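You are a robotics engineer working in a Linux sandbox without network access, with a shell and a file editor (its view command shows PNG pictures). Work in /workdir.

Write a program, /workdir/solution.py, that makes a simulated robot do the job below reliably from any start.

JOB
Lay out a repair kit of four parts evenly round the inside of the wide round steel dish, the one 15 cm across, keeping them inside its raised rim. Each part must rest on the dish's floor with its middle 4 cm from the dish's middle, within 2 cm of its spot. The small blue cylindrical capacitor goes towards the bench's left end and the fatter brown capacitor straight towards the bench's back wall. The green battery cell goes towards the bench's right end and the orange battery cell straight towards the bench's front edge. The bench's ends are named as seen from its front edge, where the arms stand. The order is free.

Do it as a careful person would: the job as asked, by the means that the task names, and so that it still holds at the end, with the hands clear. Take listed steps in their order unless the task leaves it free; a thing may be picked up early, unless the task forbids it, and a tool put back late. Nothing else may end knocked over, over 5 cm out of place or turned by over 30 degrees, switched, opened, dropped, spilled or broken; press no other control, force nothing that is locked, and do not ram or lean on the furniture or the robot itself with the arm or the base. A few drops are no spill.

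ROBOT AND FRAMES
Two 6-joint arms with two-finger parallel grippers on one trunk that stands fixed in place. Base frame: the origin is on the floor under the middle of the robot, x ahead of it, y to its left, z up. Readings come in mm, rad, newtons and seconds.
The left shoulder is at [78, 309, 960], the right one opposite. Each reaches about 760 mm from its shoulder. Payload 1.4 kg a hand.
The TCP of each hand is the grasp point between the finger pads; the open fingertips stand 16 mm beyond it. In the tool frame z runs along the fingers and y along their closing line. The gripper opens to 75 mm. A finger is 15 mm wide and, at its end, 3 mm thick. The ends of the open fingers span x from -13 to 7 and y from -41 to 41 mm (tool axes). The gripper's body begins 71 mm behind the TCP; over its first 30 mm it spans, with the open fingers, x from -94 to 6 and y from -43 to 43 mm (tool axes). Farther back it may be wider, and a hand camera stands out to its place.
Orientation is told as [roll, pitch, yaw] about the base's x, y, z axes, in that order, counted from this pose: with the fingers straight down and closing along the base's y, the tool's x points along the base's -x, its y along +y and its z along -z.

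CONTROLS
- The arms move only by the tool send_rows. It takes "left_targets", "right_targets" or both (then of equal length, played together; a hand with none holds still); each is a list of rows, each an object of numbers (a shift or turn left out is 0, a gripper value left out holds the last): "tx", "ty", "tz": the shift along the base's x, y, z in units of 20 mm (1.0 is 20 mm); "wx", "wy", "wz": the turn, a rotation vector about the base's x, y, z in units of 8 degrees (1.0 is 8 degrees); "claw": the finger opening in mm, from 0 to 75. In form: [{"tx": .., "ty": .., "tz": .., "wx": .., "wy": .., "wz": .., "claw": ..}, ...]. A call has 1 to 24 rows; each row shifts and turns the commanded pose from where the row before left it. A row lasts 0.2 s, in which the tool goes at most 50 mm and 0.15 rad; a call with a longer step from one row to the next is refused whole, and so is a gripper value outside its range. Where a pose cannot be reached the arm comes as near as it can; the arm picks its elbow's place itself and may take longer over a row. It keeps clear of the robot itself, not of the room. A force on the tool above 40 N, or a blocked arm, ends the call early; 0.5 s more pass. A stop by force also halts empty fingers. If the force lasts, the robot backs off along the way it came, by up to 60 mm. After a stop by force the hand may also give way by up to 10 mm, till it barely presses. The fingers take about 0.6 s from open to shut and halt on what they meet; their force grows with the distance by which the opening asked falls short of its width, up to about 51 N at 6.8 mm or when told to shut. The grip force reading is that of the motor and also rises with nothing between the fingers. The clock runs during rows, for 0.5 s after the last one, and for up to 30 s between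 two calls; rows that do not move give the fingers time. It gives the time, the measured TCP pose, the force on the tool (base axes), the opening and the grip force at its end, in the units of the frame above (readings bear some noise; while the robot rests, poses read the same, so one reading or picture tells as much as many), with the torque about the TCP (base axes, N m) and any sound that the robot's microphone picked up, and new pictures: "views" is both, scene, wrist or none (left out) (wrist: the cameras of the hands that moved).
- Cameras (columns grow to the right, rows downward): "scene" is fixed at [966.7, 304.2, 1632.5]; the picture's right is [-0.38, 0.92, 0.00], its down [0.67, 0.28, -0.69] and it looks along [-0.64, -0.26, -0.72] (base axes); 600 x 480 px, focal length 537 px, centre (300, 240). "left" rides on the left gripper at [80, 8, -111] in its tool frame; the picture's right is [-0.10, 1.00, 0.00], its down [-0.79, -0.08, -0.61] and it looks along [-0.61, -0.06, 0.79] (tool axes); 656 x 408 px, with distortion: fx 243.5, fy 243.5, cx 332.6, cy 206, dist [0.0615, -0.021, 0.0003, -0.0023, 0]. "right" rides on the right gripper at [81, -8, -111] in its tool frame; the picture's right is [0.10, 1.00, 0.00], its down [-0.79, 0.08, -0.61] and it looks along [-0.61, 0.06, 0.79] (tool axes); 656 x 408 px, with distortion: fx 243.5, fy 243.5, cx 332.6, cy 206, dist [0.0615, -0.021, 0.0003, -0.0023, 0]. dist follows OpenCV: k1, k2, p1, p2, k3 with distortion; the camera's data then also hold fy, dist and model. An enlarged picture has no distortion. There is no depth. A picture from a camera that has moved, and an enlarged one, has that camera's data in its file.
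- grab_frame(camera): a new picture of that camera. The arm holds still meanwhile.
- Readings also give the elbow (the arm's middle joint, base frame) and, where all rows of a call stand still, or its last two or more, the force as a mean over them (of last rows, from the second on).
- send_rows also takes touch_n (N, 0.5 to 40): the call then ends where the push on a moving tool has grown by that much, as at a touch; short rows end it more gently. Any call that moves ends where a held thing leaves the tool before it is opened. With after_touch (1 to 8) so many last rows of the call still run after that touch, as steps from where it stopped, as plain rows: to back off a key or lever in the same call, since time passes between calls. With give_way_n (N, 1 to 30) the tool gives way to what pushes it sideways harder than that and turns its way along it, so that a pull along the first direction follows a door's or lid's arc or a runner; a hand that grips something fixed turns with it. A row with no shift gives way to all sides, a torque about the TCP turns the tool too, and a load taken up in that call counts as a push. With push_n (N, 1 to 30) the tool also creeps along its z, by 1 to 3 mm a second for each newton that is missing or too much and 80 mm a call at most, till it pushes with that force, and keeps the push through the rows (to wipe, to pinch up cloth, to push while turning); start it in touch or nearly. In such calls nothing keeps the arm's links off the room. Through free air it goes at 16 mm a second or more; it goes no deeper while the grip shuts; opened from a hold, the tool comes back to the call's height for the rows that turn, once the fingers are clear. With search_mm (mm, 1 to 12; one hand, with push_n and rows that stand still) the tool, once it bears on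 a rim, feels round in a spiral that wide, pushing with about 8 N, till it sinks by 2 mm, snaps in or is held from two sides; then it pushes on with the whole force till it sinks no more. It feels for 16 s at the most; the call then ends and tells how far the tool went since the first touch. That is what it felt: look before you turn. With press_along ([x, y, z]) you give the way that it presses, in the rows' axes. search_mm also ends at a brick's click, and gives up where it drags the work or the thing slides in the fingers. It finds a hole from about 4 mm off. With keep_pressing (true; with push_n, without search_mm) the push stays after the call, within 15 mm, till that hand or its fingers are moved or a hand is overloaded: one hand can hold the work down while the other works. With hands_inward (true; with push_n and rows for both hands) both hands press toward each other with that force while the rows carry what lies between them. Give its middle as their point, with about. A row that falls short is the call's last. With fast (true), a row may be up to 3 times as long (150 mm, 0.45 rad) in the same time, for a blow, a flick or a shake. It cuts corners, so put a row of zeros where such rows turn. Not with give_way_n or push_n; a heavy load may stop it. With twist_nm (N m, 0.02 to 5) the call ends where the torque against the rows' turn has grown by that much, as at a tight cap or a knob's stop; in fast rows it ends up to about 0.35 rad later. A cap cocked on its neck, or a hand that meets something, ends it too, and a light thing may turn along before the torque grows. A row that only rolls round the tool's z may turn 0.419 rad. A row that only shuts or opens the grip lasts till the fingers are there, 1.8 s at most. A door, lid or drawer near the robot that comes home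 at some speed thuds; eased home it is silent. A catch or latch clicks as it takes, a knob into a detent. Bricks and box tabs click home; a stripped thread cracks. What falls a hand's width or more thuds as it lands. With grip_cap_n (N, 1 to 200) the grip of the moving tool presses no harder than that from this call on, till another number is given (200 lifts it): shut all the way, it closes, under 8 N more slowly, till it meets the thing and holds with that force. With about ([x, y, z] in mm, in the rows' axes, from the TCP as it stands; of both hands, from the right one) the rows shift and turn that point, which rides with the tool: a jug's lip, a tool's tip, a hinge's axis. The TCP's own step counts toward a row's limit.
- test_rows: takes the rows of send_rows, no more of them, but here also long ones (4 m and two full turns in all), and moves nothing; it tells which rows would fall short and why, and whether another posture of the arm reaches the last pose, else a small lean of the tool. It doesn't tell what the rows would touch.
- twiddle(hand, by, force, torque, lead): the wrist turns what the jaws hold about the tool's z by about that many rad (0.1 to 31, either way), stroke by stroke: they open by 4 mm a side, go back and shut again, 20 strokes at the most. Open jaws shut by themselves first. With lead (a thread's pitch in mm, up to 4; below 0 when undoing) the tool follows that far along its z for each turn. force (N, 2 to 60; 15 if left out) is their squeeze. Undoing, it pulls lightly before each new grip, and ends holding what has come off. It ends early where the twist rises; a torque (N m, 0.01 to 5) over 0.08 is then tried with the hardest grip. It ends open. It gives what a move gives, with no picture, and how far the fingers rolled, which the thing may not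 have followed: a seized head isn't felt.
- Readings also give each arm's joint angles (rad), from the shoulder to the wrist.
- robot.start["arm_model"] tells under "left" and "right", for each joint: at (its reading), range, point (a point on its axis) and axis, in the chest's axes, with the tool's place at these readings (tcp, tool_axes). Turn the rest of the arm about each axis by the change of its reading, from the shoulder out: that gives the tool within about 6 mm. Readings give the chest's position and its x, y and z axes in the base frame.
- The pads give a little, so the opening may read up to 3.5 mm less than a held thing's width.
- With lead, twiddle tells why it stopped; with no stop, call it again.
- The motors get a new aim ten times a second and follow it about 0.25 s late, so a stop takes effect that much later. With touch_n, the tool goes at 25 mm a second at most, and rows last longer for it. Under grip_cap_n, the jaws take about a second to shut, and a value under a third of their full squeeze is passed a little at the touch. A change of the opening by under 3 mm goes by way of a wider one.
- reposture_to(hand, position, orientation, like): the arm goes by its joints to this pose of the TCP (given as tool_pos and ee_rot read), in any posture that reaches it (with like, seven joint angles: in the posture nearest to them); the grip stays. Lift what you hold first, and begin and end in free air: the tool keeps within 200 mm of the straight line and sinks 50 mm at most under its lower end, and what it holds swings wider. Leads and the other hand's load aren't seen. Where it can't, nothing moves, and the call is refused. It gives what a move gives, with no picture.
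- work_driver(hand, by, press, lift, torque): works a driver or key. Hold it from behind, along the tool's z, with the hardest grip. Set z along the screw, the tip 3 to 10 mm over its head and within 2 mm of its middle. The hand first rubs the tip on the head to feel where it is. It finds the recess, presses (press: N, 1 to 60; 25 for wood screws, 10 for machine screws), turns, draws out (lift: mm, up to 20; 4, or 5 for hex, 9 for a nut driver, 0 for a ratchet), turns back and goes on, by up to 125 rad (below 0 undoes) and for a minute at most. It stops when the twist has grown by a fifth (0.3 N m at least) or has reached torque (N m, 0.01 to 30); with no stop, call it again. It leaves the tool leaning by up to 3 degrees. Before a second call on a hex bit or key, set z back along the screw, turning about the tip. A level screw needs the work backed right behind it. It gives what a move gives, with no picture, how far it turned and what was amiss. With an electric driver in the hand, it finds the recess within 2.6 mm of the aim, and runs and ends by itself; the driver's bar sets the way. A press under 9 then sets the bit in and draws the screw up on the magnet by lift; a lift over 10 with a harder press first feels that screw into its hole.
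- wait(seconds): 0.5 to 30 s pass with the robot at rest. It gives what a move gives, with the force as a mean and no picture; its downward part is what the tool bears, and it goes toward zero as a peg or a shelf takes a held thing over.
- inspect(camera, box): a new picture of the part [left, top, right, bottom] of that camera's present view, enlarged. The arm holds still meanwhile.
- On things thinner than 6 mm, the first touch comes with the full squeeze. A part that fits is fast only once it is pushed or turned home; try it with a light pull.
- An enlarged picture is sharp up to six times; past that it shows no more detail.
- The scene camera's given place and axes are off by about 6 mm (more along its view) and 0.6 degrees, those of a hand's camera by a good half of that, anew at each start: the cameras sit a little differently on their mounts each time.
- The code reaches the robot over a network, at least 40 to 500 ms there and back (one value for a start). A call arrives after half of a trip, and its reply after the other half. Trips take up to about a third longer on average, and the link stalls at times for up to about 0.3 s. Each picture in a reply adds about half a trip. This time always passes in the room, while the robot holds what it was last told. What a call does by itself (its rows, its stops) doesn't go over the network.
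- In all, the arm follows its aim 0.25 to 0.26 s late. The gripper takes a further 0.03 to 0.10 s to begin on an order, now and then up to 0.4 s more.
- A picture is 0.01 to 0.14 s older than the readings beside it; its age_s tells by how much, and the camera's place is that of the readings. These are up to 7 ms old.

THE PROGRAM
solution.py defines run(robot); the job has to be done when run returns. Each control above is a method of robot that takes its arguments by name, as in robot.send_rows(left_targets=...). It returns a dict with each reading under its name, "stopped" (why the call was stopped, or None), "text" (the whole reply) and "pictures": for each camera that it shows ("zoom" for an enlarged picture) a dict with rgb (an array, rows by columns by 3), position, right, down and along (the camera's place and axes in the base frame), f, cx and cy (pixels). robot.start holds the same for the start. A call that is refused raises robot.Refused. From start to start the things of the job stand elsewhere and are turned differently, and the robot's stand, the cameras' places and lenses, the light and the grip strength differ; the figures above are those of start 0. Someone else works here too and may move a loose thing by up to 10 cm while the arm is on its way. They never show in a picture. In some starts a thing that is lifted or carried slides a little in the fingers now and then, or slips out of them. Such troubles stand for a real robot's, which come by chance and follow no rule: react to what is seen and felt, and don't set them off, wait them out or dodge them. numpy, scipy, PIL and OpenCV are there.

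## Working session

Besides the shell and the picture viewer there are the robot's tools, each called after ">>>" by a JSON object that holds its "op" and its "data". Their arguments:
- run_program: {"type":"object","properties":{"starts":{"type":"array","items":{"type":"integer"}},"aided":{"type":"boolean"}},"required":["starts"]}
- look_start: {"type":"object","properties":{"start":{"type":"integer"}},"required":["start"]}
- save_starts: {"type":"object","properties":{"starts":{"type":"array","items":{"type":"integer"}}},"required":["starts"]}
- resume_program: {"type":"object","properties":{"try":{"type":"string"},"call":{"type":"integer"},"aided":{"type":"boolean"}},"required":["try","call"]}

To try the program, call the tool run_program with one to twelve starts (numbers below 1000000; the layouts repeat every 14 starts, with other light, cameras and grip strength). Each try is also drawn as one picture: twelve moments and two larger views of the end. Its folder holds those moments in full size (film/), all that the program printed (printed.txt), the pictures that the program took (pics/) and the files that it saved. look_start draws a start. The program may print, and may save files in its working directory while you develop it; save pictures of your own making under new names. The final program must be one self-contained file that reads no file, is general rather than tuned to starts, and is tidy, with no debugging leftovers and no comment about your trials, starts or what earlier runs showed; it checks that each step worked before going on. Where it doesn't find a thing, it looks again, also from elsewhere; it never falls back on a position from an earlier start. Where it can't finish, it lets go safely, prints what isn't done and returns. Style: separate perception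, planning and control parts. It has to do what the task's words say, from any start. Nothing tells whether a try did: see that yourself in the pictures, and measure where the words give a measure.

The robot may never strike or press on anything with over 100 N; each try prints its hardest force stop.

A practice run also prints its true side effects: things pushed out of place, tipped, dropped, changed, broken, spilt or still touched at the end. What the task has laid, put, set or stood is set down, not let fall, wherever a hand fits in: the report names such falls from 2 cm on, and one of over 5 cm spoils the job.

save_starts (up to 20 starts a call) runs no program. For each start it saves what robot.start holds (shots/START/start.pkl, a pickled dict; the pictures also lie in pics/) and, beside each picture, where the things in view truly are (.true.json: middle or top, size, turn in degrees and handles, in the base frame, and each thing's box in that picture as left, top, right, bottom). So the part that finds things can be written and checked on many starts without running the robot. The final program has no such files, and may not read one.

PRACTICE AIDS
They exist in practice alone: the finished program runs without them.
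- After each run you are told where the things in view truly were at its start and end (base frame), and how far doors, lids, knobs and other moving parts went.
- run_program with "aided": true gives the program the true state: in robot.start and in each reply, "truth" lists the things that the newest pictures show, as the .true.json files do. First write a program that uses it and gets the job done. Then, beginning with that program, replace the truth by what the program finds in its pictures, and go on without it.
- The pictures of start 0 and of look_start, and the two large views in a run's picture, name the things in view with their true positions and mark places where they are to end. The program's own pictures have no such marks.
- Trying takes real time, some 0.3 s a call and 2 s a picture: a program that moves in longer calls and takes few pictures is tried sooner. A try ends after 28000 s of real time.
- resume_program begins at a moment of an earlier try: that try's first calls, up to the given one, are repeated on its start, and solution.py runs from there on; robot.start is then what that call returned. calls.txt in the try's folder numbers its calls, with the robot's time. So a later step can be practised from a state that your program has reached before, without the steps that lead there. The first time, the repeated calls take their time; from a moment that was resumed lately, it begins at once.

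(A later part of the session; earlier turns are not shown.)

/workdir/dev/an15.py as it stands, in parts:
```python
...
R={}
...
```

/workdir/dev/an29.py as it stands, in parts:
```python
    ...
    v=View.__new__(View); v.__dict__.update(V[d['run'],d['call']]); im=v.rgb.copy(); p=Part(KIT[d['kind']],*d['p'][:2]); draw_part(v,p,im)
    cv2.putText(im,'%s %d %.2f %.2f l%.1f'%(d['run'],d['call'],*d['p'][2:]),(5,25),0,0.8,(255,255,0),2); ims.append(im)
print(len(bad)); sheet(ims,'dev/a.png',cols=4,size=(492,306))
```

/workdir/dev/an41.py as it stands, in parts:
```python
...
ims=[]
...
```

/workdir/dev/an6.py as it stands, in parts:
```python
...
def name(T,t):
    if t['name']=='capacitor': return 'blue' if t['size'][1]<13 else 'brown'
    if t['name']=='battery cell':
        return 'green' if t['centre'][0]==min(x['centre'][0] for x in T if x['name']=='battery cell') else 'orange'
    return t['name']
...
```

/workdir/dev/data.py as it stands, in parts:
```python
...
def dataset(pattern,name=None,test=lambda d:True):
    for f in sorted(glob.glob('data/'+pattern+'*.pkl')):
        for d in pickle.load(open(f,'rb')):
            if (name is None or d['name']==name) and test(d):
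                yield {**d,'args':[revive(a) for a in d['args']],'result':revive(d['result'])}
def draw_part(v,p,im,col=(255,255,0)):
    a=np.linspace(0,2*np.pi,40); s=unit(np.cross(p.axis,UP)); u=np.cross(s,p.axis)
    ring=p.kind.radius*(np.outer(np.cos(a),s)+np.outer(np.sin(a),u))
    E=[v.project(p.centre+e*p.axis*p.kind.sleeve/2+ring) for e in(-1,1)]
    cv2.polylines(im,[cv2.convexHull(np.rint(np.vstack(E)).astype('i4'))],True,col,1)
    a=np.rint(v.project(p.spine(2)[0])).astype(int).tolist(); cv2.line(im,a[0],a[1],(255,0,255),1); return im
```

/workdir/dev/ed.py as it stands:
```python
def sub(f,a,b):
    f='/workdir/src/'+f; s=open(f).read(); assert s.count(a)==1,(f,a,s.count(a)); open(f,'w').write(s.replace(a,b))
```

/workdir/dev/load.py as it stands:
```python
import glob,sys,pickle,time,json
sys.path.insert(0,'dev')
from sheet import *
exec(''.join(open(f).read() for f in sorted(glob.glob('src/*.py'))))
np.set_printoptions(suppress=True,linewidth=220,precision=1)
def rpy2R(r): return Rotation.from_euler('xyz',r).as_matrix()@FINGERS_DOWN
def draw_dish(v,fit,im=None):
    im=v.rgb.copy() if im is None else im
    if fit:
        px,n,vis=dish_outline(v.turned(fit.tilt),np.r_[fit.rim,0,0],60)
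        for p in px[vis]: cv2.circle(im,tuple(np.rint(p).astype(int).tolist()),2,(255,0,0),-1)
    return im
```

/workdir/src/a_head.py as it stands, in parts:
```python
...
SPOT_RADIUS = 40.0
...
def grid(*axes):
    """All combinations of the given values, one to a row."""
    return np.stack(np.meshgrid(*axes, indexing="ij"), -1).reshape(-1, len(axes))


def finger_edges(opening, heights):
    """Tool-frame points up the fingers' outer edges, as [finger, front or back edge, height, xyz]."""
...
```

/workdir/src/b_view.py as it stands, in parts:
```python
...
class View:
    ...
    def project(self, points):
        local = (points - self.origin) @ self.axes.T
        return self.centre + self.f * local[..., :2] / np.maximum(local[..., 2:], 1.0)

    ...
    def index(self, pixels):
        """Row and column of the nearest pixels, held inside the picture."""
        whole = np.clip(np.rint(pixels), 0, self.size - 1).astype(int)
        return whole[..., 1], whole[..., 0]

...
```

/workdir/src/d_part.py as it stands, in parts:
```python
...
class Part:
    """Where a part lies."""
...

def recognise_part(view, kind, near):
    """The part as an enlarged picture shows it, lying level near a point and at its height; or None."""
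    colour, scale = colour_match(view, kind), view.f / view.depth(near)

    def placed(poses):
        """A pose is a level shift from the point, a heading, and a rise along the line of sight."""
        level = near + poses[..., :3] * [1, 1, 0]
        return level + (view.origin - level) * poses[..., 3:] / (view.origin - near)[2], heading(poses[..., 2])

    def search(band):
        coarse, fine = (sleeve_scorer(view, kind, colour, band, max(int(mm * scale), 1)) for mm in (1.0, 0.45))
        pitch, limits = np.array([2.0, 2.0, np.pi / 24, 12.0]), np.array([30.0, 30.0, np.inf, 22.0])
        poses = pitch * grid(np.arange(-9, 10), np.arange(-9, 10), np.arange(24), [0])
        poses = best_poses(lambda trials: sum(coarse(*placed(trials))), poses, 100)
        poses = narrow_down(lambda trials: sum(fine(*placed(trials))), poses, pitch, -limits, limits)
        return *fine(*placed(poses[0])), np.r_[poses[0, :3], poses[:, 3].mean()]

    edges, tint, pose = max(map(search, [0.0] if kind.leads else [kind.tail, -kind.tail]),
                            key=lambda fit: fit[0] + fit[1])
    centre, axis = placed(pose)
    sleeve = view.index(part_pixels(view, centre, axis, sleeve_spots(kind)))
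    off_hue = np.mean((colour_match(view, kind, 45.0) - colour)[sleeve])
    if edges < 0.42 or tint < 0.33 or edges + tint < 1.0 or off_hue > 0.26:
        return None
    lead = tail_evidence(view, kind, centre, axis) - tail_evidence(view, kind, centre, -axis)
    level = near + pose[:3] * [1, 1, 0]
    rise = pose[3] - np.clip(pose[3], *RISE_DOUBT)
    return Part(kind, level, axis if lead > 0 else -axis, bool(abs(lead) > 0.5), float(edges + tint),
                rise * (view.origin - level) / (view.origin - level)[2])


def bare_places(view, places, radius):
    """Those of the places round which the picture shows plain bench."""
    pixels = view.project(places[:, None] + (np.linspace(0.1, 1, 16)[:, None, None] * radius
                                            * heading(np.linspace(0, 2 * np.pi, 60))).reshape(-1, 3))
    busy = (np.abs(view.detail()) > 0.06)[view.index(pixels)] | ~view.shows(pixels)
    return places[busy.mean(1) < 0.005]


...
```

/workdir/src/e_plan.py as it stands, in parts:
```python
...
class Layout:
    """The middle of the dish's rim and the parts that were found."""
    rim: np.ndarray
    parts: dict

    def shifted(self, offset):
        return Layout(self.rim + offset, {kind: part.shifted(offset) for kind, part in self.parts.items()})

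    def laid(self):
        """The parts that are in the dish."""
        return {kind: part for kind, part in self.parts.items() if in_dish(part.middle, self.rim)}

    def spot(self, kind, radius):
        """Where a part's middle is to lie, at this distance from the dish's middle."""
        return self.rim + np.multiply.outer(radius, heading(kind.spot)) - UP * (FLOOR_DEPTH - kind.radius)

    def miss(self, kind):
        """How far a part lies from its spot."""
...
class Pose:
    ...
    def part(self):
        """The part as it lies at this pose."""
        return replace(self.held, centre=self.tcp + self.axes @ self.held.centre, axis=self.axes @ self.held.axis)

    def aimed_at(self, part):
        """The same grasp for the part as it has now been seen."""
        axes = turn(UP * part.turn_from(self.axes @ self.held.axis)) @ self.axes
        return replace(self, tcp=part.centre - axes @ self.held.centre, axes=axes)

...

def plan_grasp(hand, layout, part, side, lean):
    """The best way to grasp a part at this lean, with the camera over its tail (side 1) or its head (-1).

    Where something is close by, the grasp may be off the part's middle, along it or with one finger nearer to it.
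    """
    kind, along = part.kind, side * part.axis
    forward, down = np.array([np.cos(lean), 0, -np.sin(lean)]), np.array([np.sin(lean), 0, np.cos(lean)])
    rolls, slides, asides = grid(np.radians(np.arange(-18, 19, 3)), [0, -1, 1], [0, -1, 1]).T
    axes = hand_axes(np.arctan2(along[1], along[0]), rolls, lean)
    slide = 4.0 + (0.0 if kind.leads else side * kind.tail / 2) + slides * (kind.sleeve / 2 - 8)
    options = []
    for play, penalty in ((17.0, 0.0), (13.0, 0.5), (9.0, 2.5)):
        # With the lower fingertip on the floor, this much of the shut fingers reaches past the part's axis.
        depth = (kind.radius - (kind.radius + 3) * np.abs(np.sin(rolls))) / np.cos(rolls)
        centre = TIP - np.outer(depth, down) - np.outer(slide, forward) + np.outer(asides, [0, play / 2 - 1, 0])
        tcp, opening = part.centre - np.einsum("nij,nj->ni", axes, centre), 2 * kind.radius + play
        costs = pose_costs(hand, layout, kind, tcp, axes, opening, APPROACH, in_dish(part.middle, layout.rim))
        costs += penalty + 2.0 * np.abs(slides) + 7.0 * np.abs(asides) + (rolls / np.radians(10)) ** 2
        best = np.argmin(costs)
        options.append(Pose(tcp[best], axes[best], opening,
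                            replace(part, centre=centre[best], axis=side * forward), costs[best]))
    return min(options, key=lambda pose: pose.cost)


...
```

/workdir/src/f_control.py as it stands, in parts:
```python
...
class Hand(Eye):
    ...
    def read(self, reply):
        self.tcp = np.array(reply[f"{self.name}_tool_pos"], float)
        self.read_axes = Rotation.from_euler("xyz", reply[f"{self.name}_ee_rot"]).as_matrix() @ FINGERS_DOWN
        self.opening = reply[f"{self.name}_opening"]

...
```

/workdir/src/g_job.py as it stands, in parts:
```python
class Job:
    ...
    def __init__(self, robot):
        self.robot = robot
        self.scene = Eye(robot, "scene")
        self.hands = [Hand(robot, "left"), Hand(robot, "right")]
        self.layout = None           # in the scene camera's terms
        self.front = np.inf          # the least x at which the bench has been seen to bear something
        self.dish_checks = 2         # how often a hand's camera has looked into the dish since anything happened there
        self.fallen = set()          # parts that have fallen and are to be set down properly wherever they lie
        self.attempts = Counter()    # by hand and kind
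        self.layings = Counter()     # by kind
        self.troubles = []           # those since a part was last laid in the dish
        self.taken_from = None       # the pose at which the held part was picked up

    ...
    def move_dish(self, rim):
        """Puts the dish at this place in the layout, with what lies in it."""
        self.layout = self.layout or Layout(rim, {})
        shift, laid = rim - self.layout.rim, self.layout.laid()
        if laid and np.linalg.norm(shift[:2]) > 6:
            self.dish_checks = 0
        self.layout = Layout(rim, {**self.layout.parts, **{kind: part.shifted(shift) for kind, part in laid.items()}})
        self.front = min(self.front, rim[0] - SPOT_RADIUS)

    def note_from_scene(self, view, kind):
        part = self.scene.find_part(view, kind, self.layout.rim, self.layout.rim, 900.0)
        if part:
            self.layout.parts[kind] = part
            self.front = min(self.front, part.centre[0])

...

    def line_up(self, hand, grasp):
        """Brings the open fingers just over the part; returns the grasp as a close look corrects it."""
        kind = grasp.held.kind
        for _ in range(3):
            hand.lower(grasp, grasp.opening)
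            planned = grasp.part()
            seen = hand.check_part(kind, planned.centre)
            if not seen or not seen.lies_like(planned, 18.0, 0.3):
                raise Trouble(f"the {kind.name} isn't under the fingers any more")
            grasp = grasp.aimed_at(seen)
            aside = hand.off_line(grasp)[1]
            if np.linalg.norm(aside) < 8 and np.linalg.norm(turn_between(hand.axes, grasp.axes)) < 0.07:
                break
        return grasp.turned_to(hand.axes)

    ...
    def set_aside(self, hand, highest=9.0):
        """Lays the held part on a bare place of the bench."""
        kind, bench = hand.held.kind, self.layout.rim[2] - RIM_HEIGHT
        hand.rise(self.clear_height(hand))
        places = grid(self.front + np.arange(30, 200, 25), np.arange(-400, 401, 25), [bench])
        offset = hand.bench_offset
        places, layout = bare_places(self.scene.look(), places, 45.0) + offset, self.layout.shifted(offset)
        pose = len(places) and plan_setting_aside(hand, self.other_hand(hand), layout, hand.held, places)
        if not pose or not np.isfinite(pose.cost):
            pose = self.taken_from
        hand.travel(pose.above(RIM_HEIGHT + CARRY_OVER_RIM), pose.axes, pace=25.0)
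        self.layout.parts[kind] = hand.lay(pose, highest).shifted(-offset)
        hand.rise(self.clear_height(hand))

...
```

```bash
cd /workdir; python dev/lg.py rows 014_start105 20 40 | cut -c1-170; python dev/lg.py rows 014_start107 81 99 | cut -c1-170; python dev/lg.py pics 014_start105 18 21 33 44; cp dev/a.png dev/b.png;  python dev/lg.py pics 014_start107 82 93 116 128 133 146 151 163 194
```

```text
20 t 45.0 r 8 cmd [ -7.1  19.8 -45.8  -1.1   2.   -7.4] moved [ -8.2  17.7 -46.2] at [363.2 181.7 892.8] F [-3.0, -5.1, 0.5] o 28.8 0.0  
21 inspect {'camera': 'right', 'box': [231, 89, 432, 214]}
22 t 47.5 r 2 cmd [ 2.3  1.  -7.   0.   0.   0. ] moved [ 2.   2.4 -6.3] at [365.2 184.1 886.5] F [-6.7, -12.7, -1.0] o 28.8 0.0  
23 t 48.5 r 2 cmd [ 0.7 -0.  -4.3  0.   0.   0. ] moved [ 0.3  0.2 -2.2] at [365.5 184.3 884.3] F [-2.9, -3.1, 0.8] o 28.8 0.1  
24 t 49.5 r 2 cmd [ 0.5 -0.  -3.   0.   0.   0. ] moved [ 1.3  1.5 -1.7] at [366.8 185.8 882.6] F [1.0, 1.5, 1.7] o 28.8 0.0  
25 t 50.6 r 2 cmd [ 0.5 -1.5 -3.   0.   0.   0. ] moved [ 0.8 -0.6 -3.3] at [367.6 185.2 879.3] F [0.5, 0.4, 1.5] o 28.8 0.0  
26 t 51.6 r 2 cmd [ 0.3 -1.1 -3.   0.   0.   0. ] moved [-0.4 -2.3 -6.4] at [367.2 182.9 872.9] F [0.6, 0.6, 1.7] o 28.8 0.0  
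27 t 52.8 r 2 cmd [ 0.5 -0.  -3.   0.   0.   0. ] moved [ 0.4 -0.1 -3.2] at [367.6 182.8 869.7] F [-3.6, -5.8, 0.3] o 28.8 0.2  
28 t 53.9 r 2 cmd [ 0.5 -0.  -3.   0.   0.   0. ] moved [0.2 0.7 0.4] at [367.8 183.5 870.1] F [0.6, -0.2, 1.6] o 28.8 0.0  
29 t 54.9 r 2 cmd [ 0.5 -0.  -3.   0.   0.   0. ] moved [ 0.5  0.3 -2.2] at [368.3 183.8 867.9] F [-0.8, -1.9, 2.0] o 28.8 0.0  
30 t 55.9 r 2 cmd [ 0.5 -0.  -3.   0.   0.   0. ] moved [0.  0.2 0. ] at [368.3 184.  867.9] F [0.7, 1.0, 3.4] o 29.0 0.1  
31 t 57.0 r 2 cmd [ 0.5 -0.  -3.   0.   0.   0. ] moved [-0.2  0.2 -0.2] at [368.1 184.2 867.7] F [1.4, 1.8, 4.5] o 29.0 0.0  
32 t 58.0 r 2 cmd [ 0.5 -0.  -3.   0.   0.   0. ] moved [ 0.5 -0.3 -0.2] at [368.6 183.9 867.5] F [1.9, 2.4, 5.8] o 29.0 0.0  
33 inspect {'camera': 'right', 'box': [227, 119, 436, 249]}
34 t 65.5 r 4 cmd [0. 0. 0. 0. 0. 0.] moved [1.3 0.8 0.6] at [369.9 184.7 868.1] F [-0.1, 2.5, 6.4] o 20.5 22.5  
35 t 66.5 r 2 cmd [0. 0. 0. 0. 0. 0.] moved [ 1.4  0.9 -0.2] at [371.3 185.6 867.9] F [-0.6, -0.2, 4.5] o 23.9 2.1  
36 t 67.8 r 2 cmd [0. 0. 0. 0. 0. 0.] moved [-1.   0.1 -0.6] at [370.3 185.7 867.3] F [-1.4, -3.1, 3.7] o 30.9 0.0  
37 t 69.2 r 4 cmd [-1.5  3.1 20.   0.   0.   0. ] moved [-1.3 -0.4  9.1] at [369.  185.3 876.4] F [-3.4, -5.8, -1.0] o 30.9 0.0  
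38 t 70.5 r 3 cmd [-1.9  0.3 10.9  0.   0.   0. ] moved [-1.9 -1.6  4.4] at [367.1 183.7 880.8] F [-3.3, -4.9, -2.0] o 30.9 0.0  
39 t 72.3 r 6 cmd [-7.4  0.3 48.9  0.   0.   0. ] moved [-8.   1.5 44.5] at [359.1 185.2 925.3] F [-1.7, -3.4, -2.0] o 30.9 0.1  
40 t 77.7 r 24 cmd [-110.1 -512.1   73.6   -9.5   15.3  -91.8] moved [-111.7 -508.2   75.4] at [ 247.4 -323.  1000.7] F [-0.5, 1.1, -2.6] o 30.9 0.1  
81 t 164.7 l 8 cmd [ 10.3  26.2 -39.3   0.3   0.3  -1.5] moved [ 10.9  23.5 -35.5] at [609.3 396.6 907.7] F [-3.5, -0.5, 0.7] o 32.3 0.1  
82 inspect {'camera': 'left', 'box': [233, 81, 432, 205]}
83 t 167.8 l 2 cmd [-0.8  0.5 -7.   0.   0.   0. ] moved [-0.9  0.8 -8.9] at [608.4 397.4 898.8] F [0.0, -0.2, 1.4] o 32.3 0.1  
84 t 169.1 l 2 cmd [ 1.9 -0.  -5.8  0.   0.   0. ] moved [ 2.   0.1 -3.4] at [610.4 397.5 895.4] F [-1.1, 0.0, 1.6] o 32.3 0.0  
85 t 170.3 l 2 cmd [-0.3 -0.1 -3.   0.   0.   0. ] moved [ 0.2  0.4 -3.3] at [610.6 397.9 892.1] F [0.6, -0.2, 1.4] o 32.3 0.0  
86 t 171.6 l 2 cmd [ 1. -0. -3.  0.  0.  0.] moved [ 0.6 -0.2 -3.6] at [611.2 397.7 888.5] F [-8.2, -0.6, -1.0] o 32.3 0.0  
87 t 172.9 l 2 cmd [ 1. -0. -3.  0.  0.  0.] moved [ 0.6  0.1 -3.4] at [611.8 397.8 885.1] F [-3.2, -0.3, 0.4] o 32.3 0.1  
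88 t 174.2 l 2 cmd [ 1. -0. -3.  0.  0.  0.] moved [ 1.   0.1 -3. ] at [612.8 397.9 882.1] F [-8.8, -1.2, 0.2] o 32.3 0.0  
89 t 175.5 l 2 cmd [ 1. -0. -3.  0.  0.  0.] moved [ 0.8  0.5 -3. ] at [613.6 398.4 879.1] F [-4.7, 0.0, 1.3] o 32.3 0.0  
90 t 176.8 l 2 cmd [ 1. -0. -3.  0.  0.  0.] moved [ 0.3 -0.5 -0.8] at [613.9 397.9 878.3] F [-10.5, -1.7, 0.4] o 32.3 0.1  
91 t 178.2 l 2 cmd [ 1. -0. -3.  0.  0.  0.] moved [ 0.1  0.1 -0.1] at [614.  398.  878.2] F [-8.6, -1.0, 1.2] o 32.4 0.1  
92 t 179.5 l 2 cmd [ 1. -0. -3.  0.  0.  0.] moved [ 0.1  0.  -0.3] at [614.1 398.  877.9] F [-5.1, -0.8, 3.8] o 32.3 0.1  
93 inspect {'camera': 'left', 'box': [230, 118, 435, 246]}
94 t 183.8 l 4 cmd [0. 0. 0. 0. 0. 0.] moved [ 6.3  0.  -1.2] at [620.4 398.  876.7] F [-3.9, -0.9, 1.7] o 15.9 20.8  
95 t 185.5 l 2 cmd [0. 0. 0. 0. 0. 0.] moved [4.4 0.1 2.4] at [624.8 398.1 879.1] F [4.7, 0.6, 1.3] o 19.7 0.1  
96 t 187.6 l 2 cmd [0. 0. 0. 0. 0. 0.] moved [ 1.1 -0.3  0.6] at [625.9 397.8 879.7] F [-0.3, -0.8, 0.5] o 25.9 0.2  
97 t 189.3 l 4 cmd [-4.1  0.8 20.   0.   0.   0. ] moved [-6.2  0.9  0.8] at [619.7 398.7 880.5] F [5.7, 0.7, -0.1] o 25.7 0.2  
98 t 191.0 l 4 cmd [-4.3 -0.3 19.2  0.   0.   0. ] moved [-13.6  -1.3   8. ] at [606.1 397.4 888.5] F [-0.3, -0.3, -2.2] o 25.7 0.1  
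99 t 192.5 l 3 cmd [ 4.   0.3 11.2  0.   0.   0. ] moved [ 4.9  0.8 21. ] at [611.  398.2 909.5] F [-11.4, -1.5, -2.4] o 25.7 0.0  
```

View /workdir/dev/b.png

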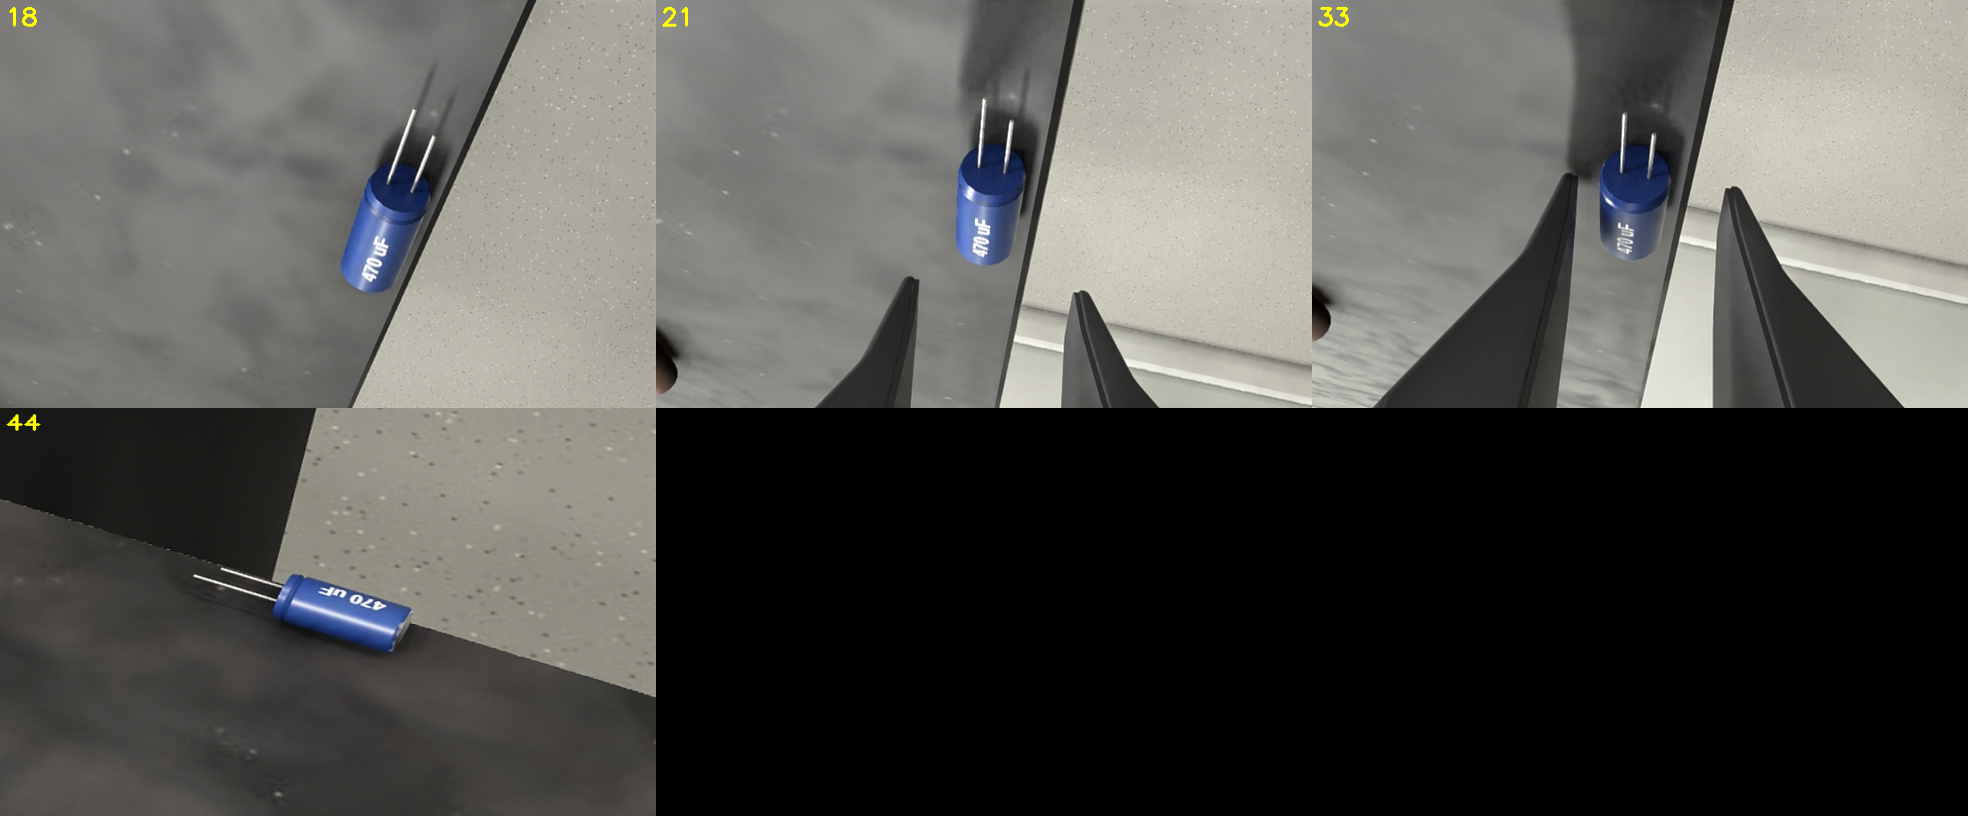

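View /workdir/dev/a.png

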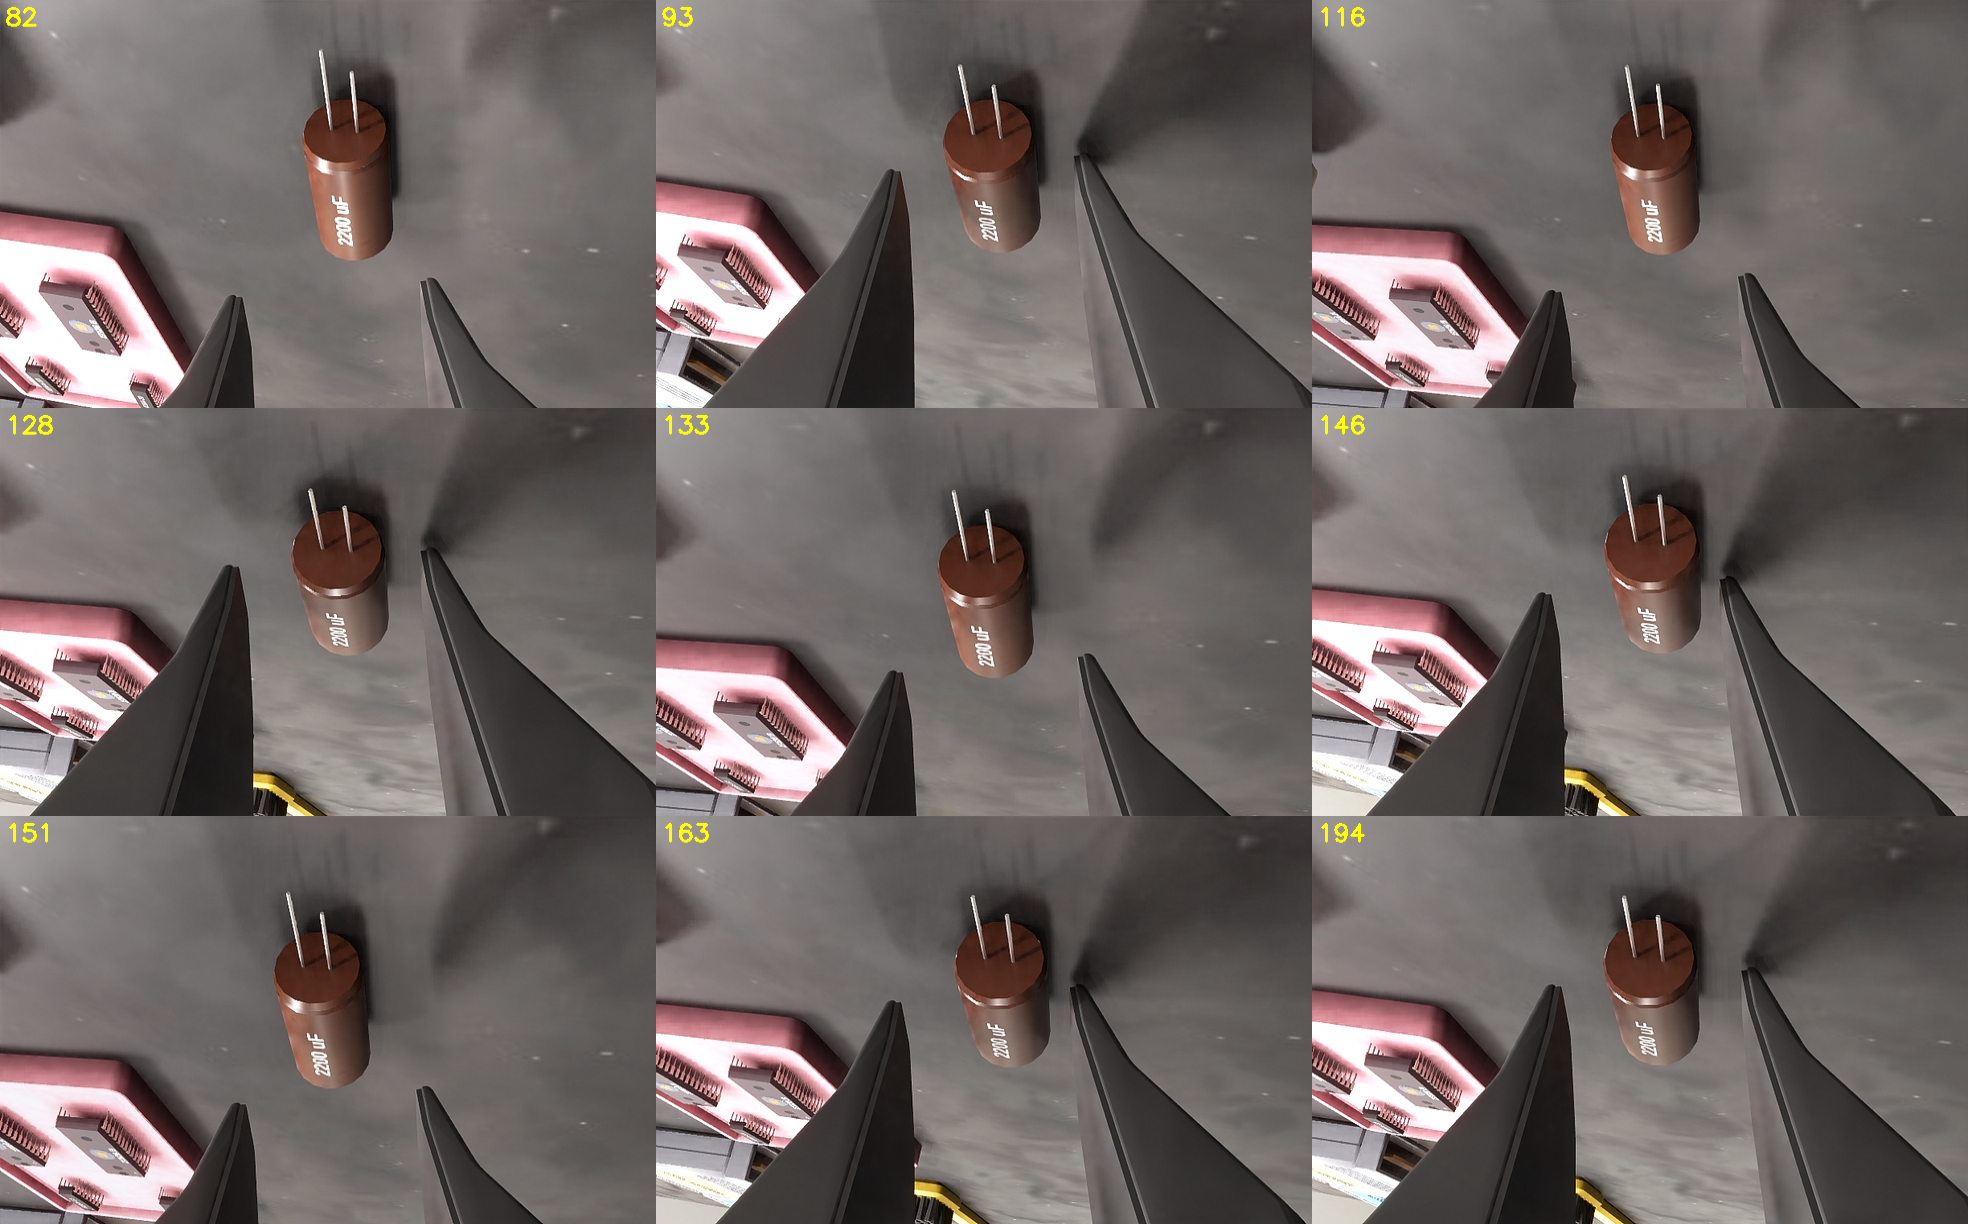

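```bash
cd /workdir; cp -r src dev/src_v14; cat > /tmp/e.py <<'E'
exec(open('dev/ed.py').read())
sub('e_plan.py','''    rim: np.ndarray
    parts: dict

    def shifted(self, offset):
        return Layout(self.rim + offset, {kind: part.shifted(offset) for kind, part in self.parts.items()})
''','''    rim: np.ndarray
    parts: dict
    front: float = np.inf    # the least x at which the bench has been seen to bear something

    def shifted(self, offset):
        parts = {kind: part.shifted(offset) for kind, part in self.parts.items()}
        return Layout(self.rim + offset, parts, self.front + offset[0])
''')
sub('e_plan.py','''def plan_grasp(hand, layout, part, side, lean):''','''def edge_costs(layout, tcp, axes, opening):
    """The cost of each pose for a fingertip that may be beyond the bench's edge and low enough to catch on it."""
    tips = tcp[:, None] + finger_edges(opening, [0.0])[:, 0, 0] @ np.swapaxes(axes, 1, 2)
    below_other = tips[:, ::-1, 2] - tips[..., 2]
    return np.max((tips[..., 0] < layout.front - 5) * np.maximum(below_other + 1.5, 0), 1)


def plan_grasp(hand, layout, part, side, lean):''')
sub('e_plan.py','''        costs += penalty + 2.0 * np.abs(slides)''','''        costs += edge_costs(layout, tcp, axes, opening)
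        costs += penalty + 2.0 * np.abs(slides)''')
sub('g_job.py','''        self.front = np.inf          # the least x at which the bench has been seen to bear something
''','')
sub('g_job.py','''        self.layout = Layout(rim, {**self.layout.parts, **{kind: part.shifted(shift) for kind, part in laid.items()}})
        self.front = min(self.front, rim[0] - SPOT_RADIUS)
''','''        self.layout.rim, self.layout.front = rim, min(self.layout.front, rim[0] - SPOT_RADIUS)
        self.layout.parts.update({kind: part.shifted(shift) for kind, part in laid.items()})
''')
sub('g_job.py','''            self.front = min(self.front, part.centre[0])''','''            self.layout.front = min(self.layout.front, part.centre[0])''')
sub('g_job.py','grid(self.front + np','grid(self.layout.front + np')
sub('g_job.py','''    def line_up(self, hand, grasp):
        """Brings the open fingers just over the part; returns the grasp as a close look corrects it."""
''','''    def line_up(self, hand, grasp, felt):
        """Brings the open fingers just over the part; returns the grasp as a close look corrects it.

        Once the floor has been felt, the look from down there has told best where the part lies lengthwise.
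        """
''')
sub('g_job.py','''            grasp = grasp.aimed_at(seen)
            aside''','''            grasp = grasp.aimed_at(seen.shifted(felt * seen.axis * ((planned.centre - seen.centre) @ seen.axis)))
            aside''')
sub('g_job.py','''        for _ in range(3):
            grasp = self.line_up(hand, grasp)
''','''        for attempt in range(3):
            grasp = self.line_up(hand, grasp, felt=attempt > 0)
''')
E
python /tmp/e.py; grep -n "shifted(" src/*.py | grep -v "def " | cut -c1-170; grep -n "front" src/*.py | cut -c1-150
```

```text
src/e_plan.py:71:        parts = {kind: part.shifted(offset) for kind, part in self.parts.items()}
src/f_control.py:310:        return pose.part().shifted(-drift)
src/g_job.py:106:        self.layout.parts.update({kind: part.shifted(shift) for kind, part in laid.items()})
src/g_job.py:144:                    self.layout.parts[kind] = part.shifted(-hand.offset)
src/g_job.py:173:            expected = self.layout.shifted(hand.offset).laid()
src/g_job.py:182:                    found[kind] = part.shifted(-hand.offset)
src/g_job.py:198:            layout = self.layout.shifted(hand.offset)
src/g_job.py:228:        layout = self.layout.shifted(hand.offset if inside else hand.bench_offset)
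src/g_job.py:247:                seen, layout = seen.shifted(seen.nearer), layout.shifted(UP * seen.nearer)
src/g_job.py:252:                layout = layout.shifted((seen.centre - part.centre) * (not inside))
src/g_job.py:264:        return layout.shifted(rim - layout.rim)
src/g_job.py:278:            grasp = grasp.aimed_at(seen.shifted(felt * seen.axis * ((planned.centre - seen.centre) @ seen.axis)))
src/g_job.py:296:            expected = planned.shifted(sight * height / sight[2])
src/g_job.py:314:        layout = self.layout.shifted(hand.offset)
src/g_job.py:329:        self.layout.parts[kind] = hand.lay(placing, 9.0).shifted(self.layout.rim - layout.rim)
src/g_job.py:342:        places, layout = bare_places(self.scene.look(), places, 45.0) + offset, self.layout.shifted(offset)
src/g_job.py:347:        self.layout.parts[kind] = hand.lay(pose, highest).shifted(-offset)
src/a_head.py:88:    """Tool-frame points up the fingers' outer edges, as [finger, front or back edge, height, xyz]."""
src/a_head.py:91:    front, back = np.full_like(heights, TIP[0]), np.interp(heights, FINGER_HEIGHT, FINGER_BACK)
src/a_head.py:92:    return np.array([[np.stack([x, side * outer, TIP[2] - heights], -1) for x in (front, back)] for side in (-1, 1)])
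src/e_plan.py:68:    front: float = np.inf    # the least x at which the bench has been seen to bear something
src/e_plan.py:72:        return Layout(self.rim + offset, parts, self.front + offset[0])
src/e_plan.py:167:    return np.max((tips[..., 0] < layout.front - 5) * np.maximum(below_other + 1.5, 0), 1)
src/g_job.py:105:        self.layout.rim, self.layout.front = rim, min(self.layout.front, rim[0] - SPOT_RADIUS)
src/g_job.py:112:            self.layout.front = min(self.layout.front, part.centre[0])
src/g_job.py:340:        places = grid(self.layout.front + np.arange(30, 200, 25), np.arange(-400, 401, 25), [bench])
```

```bash
cd /workdir; for r in 014_start100 014_start102 014_start103 014_start108; do echo $r; grep -E " (approach|lower|touch_down|recognise_part|grip|lift_off) " runs/$r/notes.txt | awk '{k=$3} k=="approach"{on=1; buf=""; n=0} on{buf=buf "\n" substr($0,1,120)} k=="touch_down"{n++} k=="grip"{if(on&&n>1)print buf; on=0}'; done
```

```text
014_start100

79 t132 approach <side 1 lean 32 True <pose [594.6 319.4 866.9] [-89.  18.  32.] o32 c4.0>> 
80 t138 lower  | left [588.5 317.  893.9] [-89.  19.  32.] o32.1
81 t138 recognise_part <bro [595.3 324.7 854.9] ax[0.0, -1.0, -0.0] m1.74 1> 
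92 t151 touch_down -3.50 7.80 | left [592.8 319.5 863.4] [-89.  19.  32.] o32.1
93 t151 recognise_part <bro [595.  316.4 849. ] ax[0.18, 0.98, 0.0] m1.35 1> 
96 t157 lift_off  | left [583.2 319.9 881.8] [-89.  17.  32.] o32.1
97 t158 lower  | left [587.7 326.3 888.9] [-89.  19.  32.] o32.1
98 t158 recognise_part <bro [597.9 334.7 849. ] ax[-0.0, -1.0, -0.0] m1.69 1> 
111 t173 touch_down 2.34 8.70 | left [593.2 327.8 863.2] [-89.  21.  32.] o32.2
112 t173 recognise_part <bro [596.3 333.5 848.4] ax[0.0, -1.0, -0.0] m1.37 1> 
113 t177 grip  | left [599.  328.4 860.4] [-89.  22.  32.] o15.7

219 t344 approach <side 1 lean 37 True <pose [ 604.  -267.3  871.5] [-89.  18.  37.] o31 c3.2>> 
220 t350 lower  | right [ 597.1 -267.3  895. ] [-88.  18.  37.] o31.5
221 t350 recognise_part <ora [ 605.4 -248.7  859.3] ax[0.0, -1.0, -0.0] m1.83 1> 
230 t362 touch_down 5.27 8.20 | right [ 600.5 -260.   876.8] [-88.  18.  37.] o31.6
231 t362 recognise_part <ora [ 603.6 -255.4  862.2] ax[-0.0, -1.0, -0.0] m1.73 1> 
234 t368 lift_off  | right [ 590.3 -259.3  895.4] [-89.  16.  37.] o31.5
235 t369 lower  | right [ 594.5 -263.7  901.4] [-89.  19.  37.] o31.5
236 t369 recognise_part <ora [ 605.7 -255.4  862.2] ax[-0.02, -1.0, -0.0] m1.76 1> 
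249 t384 touch_down 3.13 7.90 | right [ 600.5 -267.6  877.5] [-90.  20.  37.] o31.6
250 t384 recognise_part <ora [ 603.8 -257.7  862.6] ax[-0.0, -1.0, -0.0] m1.73 1> 
251 t389 grip  | right [ 607.5 -267.3  875.8] [-89.  21.  37.] o13.5
014_start102

151 t251 approach <side 1 lean 37 True <pose [ 402.6 -281.3  867.3] [-91.   0.  37.] o31 c0.0>> 
152 t258 lower  | right [ 404.9 -284.1  895.5] [-90.   1.  37.] o31.3
153 t258 recognise_part <gre [ 402.8 -266.3  857.4] ax[-0.04, -1.0, -0.0] m1.74 1> 
163 t271 touch_down -1.17 8.40 | right [ 403.2 -277.6  866.1] [-91.   1.  37.] o31.3
164 t271 recognise_part <gre [ 404.4 -259.   856. ] ax[0.0, -1.0, -0.0] m1.34 0> 
166 t277 lift_off  | right [ 401.4 -276.7  880.3] [-91.  -1.  38.] o31.3
167 t278 lower  | right [ 408.  -270.4  884.5] [-90.   2.  37.] o31.3
168 t278 recognise_part <gre [ 403.  -258.1  856. ] ax[-0.03, -1.0, -0.0] m1.65 1> 
179 t293 touch_down 0.94 7.60 | right [ 404.4 -269.8  866.8] [-90.   2.  37.] o31.3
180 t293 recognise_part <gre [ 403.9 -261.   856.2] ax[-0.02, -1.0, -0.0] m1.40 1> 
181 t298 grip  | right [ 401.3 -269.9  866.2] [-90.   2.  38.] o13.4
014_start103

141 t276 approach <side 1 lean 26 True <pose [ 450.5 -342.7  872.5] [-89.   0.  26.] o31 c0.0>> 
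142 t285 lower  | right [ 452.4 -344.   899.7] [-89.   0.  26.] o31.3
143 t285 recognise_part <gre [ 449.8 -335.6  862.2] ax[0.0, -1.0, -0.0] m1.72 1> 
154 t303 touch_down -5.20 7.70 | right [ 452.  -344.3  867.3] [-89.   1.  26.] o30.8
155 t303 recognise_part <gre [ 451.  -328.1  856.8] ax[0.0, -1.0, -0.0] m1.64 1> 
157 t309 lift_off  | right [ 450.1 -343.7  881.9] [-89.  -1.  26.] o30.8
158 t310 lower  | right [ 452.9 -340.5  881.2] [-90.  -0.  26.] o30.8
159 t310 recognise_part <gre [ 450.2 -325.8  856.8] ax[-0.01, -1.0, -0.0] m1.68 1> 
169 t326 touch_down 0.50 8.30 | right [ 452.8 -334.9  867.6] [-90.   1.  26.] o30.8
170 t326 recognise_part <gre [ 451.3 -326.9  856.9] ax[0.0, -1.0, -0.0] m1.68 1> 
171 t332 grip  | right [ 449.9 -334.5  867.5] [-90.   1.  26.] o13.5
014_start108

20 t46 approach <side 1 lean 32 True <pose [482.3 225.4 873. ] [-88.   3.  32.] o30 c0.3>> 
21 t51 lower  | left [481.1 225.8 899.7] [-87.   3.  32.] o29.0
22 t51 recognise_part <blu [481.9 229.2 861.5] ax[-0.02, -1.0, -0.0] m1.73 1> 
34 t65 touch_down -7.05 8.40 | left [482.7 223.7 865.9] [-88.   3.  33.] o29.0
35 t65 recognise_part <blu [482.2 238.4 854. ] ax[0.0, -1.0, -0.0] m1.73 1> 
38 t70 lift_off  | left [480.7 224.1 883.4] [-88.   2.  33.] o29.0
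39 t72 lower  | left [480.9 229.7 882.8] [-89.   3.  32.] o29.0
40 t72 recognise_part <blu [482.9 242.7 854. ] ax[0.03, -1.0, -0.0] m1.69 1> 
50 t84 touch_down 1.29 8.40 | left [485.  235.7 866.7] [-89.   4.  32.] o29.0
51 t84 recognise_part <blu [483.5 239.3 854.6] ax[0.03, -1.0, -0.0] m1.70 1> 
52 t88 grip  | left [481.  236.4 866. ] [-90.   3.  32.] o11.3

100 t160 approach <side -1 lean 37 True <pose [560.7 215.8 868.2] [90. -6. 37.] o32 c0.4>> 
101 t166 lower  | left [558.8 217.3 885.8] [90. -5. 37.] o32.0
102 t166 recognise_part <bro [559.4 203.6 858. ] ax[0.03, -1.0, -0.0] m1.55 1> 
109 t175 touch_down 3.73 8.70 | left [557.8 211.7 872. ] [90. -5. 37.] o32.4
110 t175 recognise_part <bro [558.8 210.7 861.1] ax[-0.01, -1.0, -0.0] m1.18 1> 
111 t178 lift_off  | left [561.1 209.6 888.3] [90. -6. 37.] o32.4
112 t179 lower  | left [556.  215.1 890.1] [89. -5. 37.] o32.4
113 t179 recognise_part <bro [559.8 214.2 861.1] ax[0.03, -1.0, -0.0] m1.72 1> 
123 t191 touch_down -0.35 8.30 | left [560.2 220.6 871.1] [90. -5. 38.] o32.6
124 t191 recognise_part  
125 t195 grip  | left [554.7 220.4 870.1] [90. -4. 38.] o14.6

176 t275 approach <side 1 lean 37 True <pose [ 392.  -299.7  872.1] [-90.   0.  37.] o31 c0.0>> 
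177 t282 lower  | right [ 394.3 -301.2  900. ] [-90.   1.  37.] o30.9
178 t282 recognise_part <gre [ 392.8 -288.1  862.2] ax[-0.03, -1.0, -0.0] m1.72 1> 
189 t297 touch_down -4.80 8.40 | right [ 394.  -300.2  867.3] [-90.   1.  37.] o31.0
190 t297 recognise_part <gre [ 391.4 -276.6  857.2] ax[0.02, -1.0, -0.0] m1.38 1> 
192 t302 lift_off  | right [ 393.3 -299.3  883.2] [-90.  -1.  37.] o31.1
193 t303 lower  | right [ 393.2 -289.9  887. ] [-89.   1.  37.] o31.1
194 t303 recognise_part <gre [ 391.6 -273.8  857.2] ax[-0.02, -1.0, -0.0] m1.65 1> 
204 t316 touch_down 0.74 8.50 | right [ 394.1 -286.6  867.8] [-89.   2.  37.] o31.1
205 t316 recognise_part <gre [ 391.8 -276.9  857.2] ax[0.01, -1.0, -0.0] m1.42 1> 
206 t321 grip  | right [ 389.5 -286.5  867.2] [-90.   1.  37.] o13.3
```

```bash
cd /workdir; export OMP_NUM_THREADS=1 OPENBLAS_NUM_THREADS=1; cat dev/an32.py; (python dev/replay.py runs/014_start107 runs/014_start105 | grep runs & python dev/replay.py runs/014_start100 runs/014_start108 | grep runs; wait); python dev/an32.py 014_start107:93 014_start107:128 014_start107:146 014_start107:163 014_start107:194 014_start100:93 014_start108:110 014_start108:124 014_start105:73
```

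```text
exec(open('dev/data.py').read())
ims=[]
for a in sys.argv[1:]:
    run,c=a.split(':')
    for d in dataset(run,'recognise_part',lambda d:d['call']==int(c)):
        v,k,near=d['args']; p=recognise_part(v,k,near); im=v.rgb.copy()
        if p:
            p=p.shifted(p.nearer); draw_part(v,p,im)
        cv2.circle(im,tuple(np.rint(v.project(near)).astype(int).tolist()),4,(0,255,255),-1)
        cv2.putText(im,'%s %s %s'%(a,k.name,p and round(p.match,2)),(5,22),0,.7,(255,255,0),2); ims.append(cv2.resize(im,(480,300)))
while len(ims)%3: ims.append(0*ims[0])
cv2.imwrite('dev/a.png',np.vstack([np.hstack(ims[i:i+3]) for i in range(0,len(ims),3)])[...,::-1])
runs/014_start107 94
runs/014_start105 42
runs/014_start100 67
runs/014_start108 69
```

View /workdir/dev/a.png

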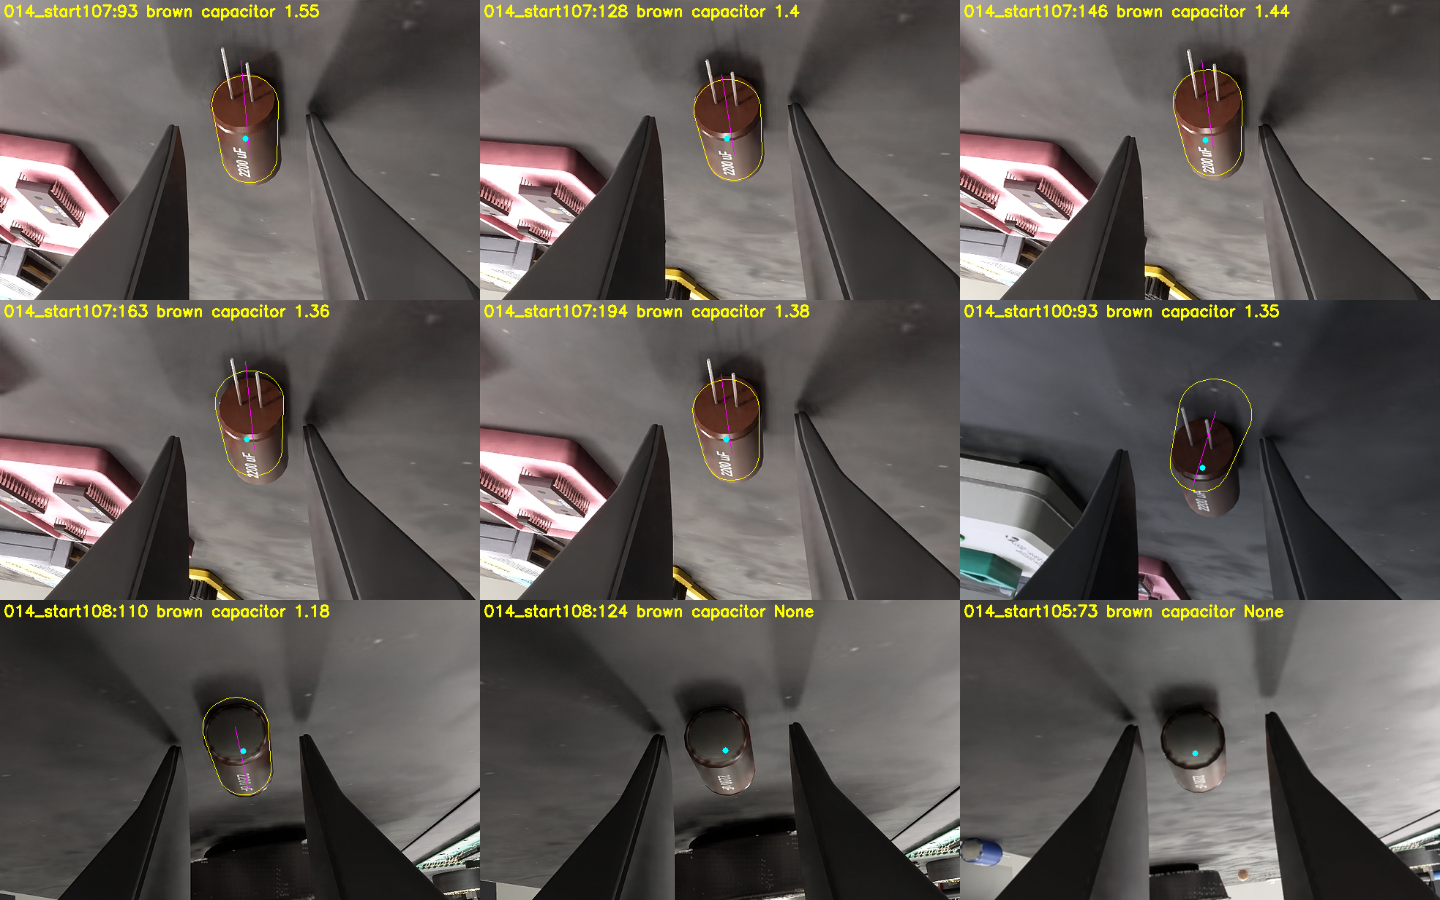

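```bash
cd /workdir; export OMP_NUM_THREADS=1 OPENBLAS_NUM_THREADS=1; cat > dev/an45.py <<'E'
"""Touch-down looks under other weights of the colour."""
exec(open('dev/data.py').read())
src=open('src/d_part.py').read()
def variant(wc,wf):
    g=dict(globals()); s=src[src.index('def recognise_part'):src.index('def bare_places')]
    s=s.replace('sum(coarse(*placed(trials)))','np.dot([1,%g],coarse(*placed(trials)))'%wc).replace('sum(fine(*placed(trials)))','np.dot([1,%g],fine(*placed(trials)))'%wf)
    s=s.replace("    if edges < 0.42","    global LAST; LAST=(Part(kind,centre,axis),edges,tint)\n    if edges < 0.42")
    exec(s,g); return g
V=[variant(1,1),variant(.5,.3)]
def touch_calls(run):
    N=open('runs/%s/notes.txt'%run).read().splitlines()
    return {int(b.split()[0]) for a,b in zip(N,N[1:]) if ' touch_down ' in a and ' recognise_part' in b}
kinds=sys.argv[1].split(','); ims=[]
for f in sorted(glob.glob('data/01*.pkl')):
    run=f[5:-4]; C=touch_calls(run)
    for d in dataset(run,'recognise_part',lambda d:d['call'] in C):
        v,k,near=d['args']
        if k.name[:3] not in kinds: continue
        im=v.rgb.copy(); R=[]
        for g,col in zip(V,((255,255,0),(0,255,255))):
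            g['recognise_part'](v,k,near); p,e,t=g['LAST']; R.append((p,e,t)); draw_part(v,p,im,col)
        px=[v.project(r[0].centre) for r in R]; dd=np.linalg.norm(px[0]-px[1])
        if dd<3 and len(sys.argv)>3: continue
        c=np.rint(v.project(near)).astype(int); c=np.clip(c,[100,130],[556,278]); im=im[c[1]-130:c[1]+130,c[0]-100:c[0]+100].copy()
        for j,r in enumerate(R): cv2.putText(im,'%.2f %.2f'%r[1:],(3,16+18*j),0,.55,((255,255,0),(0,255,255))[j],1)
        cv2.putText(im,'%s:%d'%(run[:3]+run[9:],d['call']),(3,255),0,.5,(255,255,255),1); ims.append(im)
print(len(ims))
while len(ims)%9: ims.append(0*ims[0])
cv2.imwrite(sys.argv[2],np.vstack([np.hstack(ims[i:i+9]) for i in range(0,len(ims),9)])[...,::-1])
E
python dev/an45.py bro dev/a.png & python dev/an45.py blu,gre,ora dev/b.png diff; wait
```

```text
28
11
```

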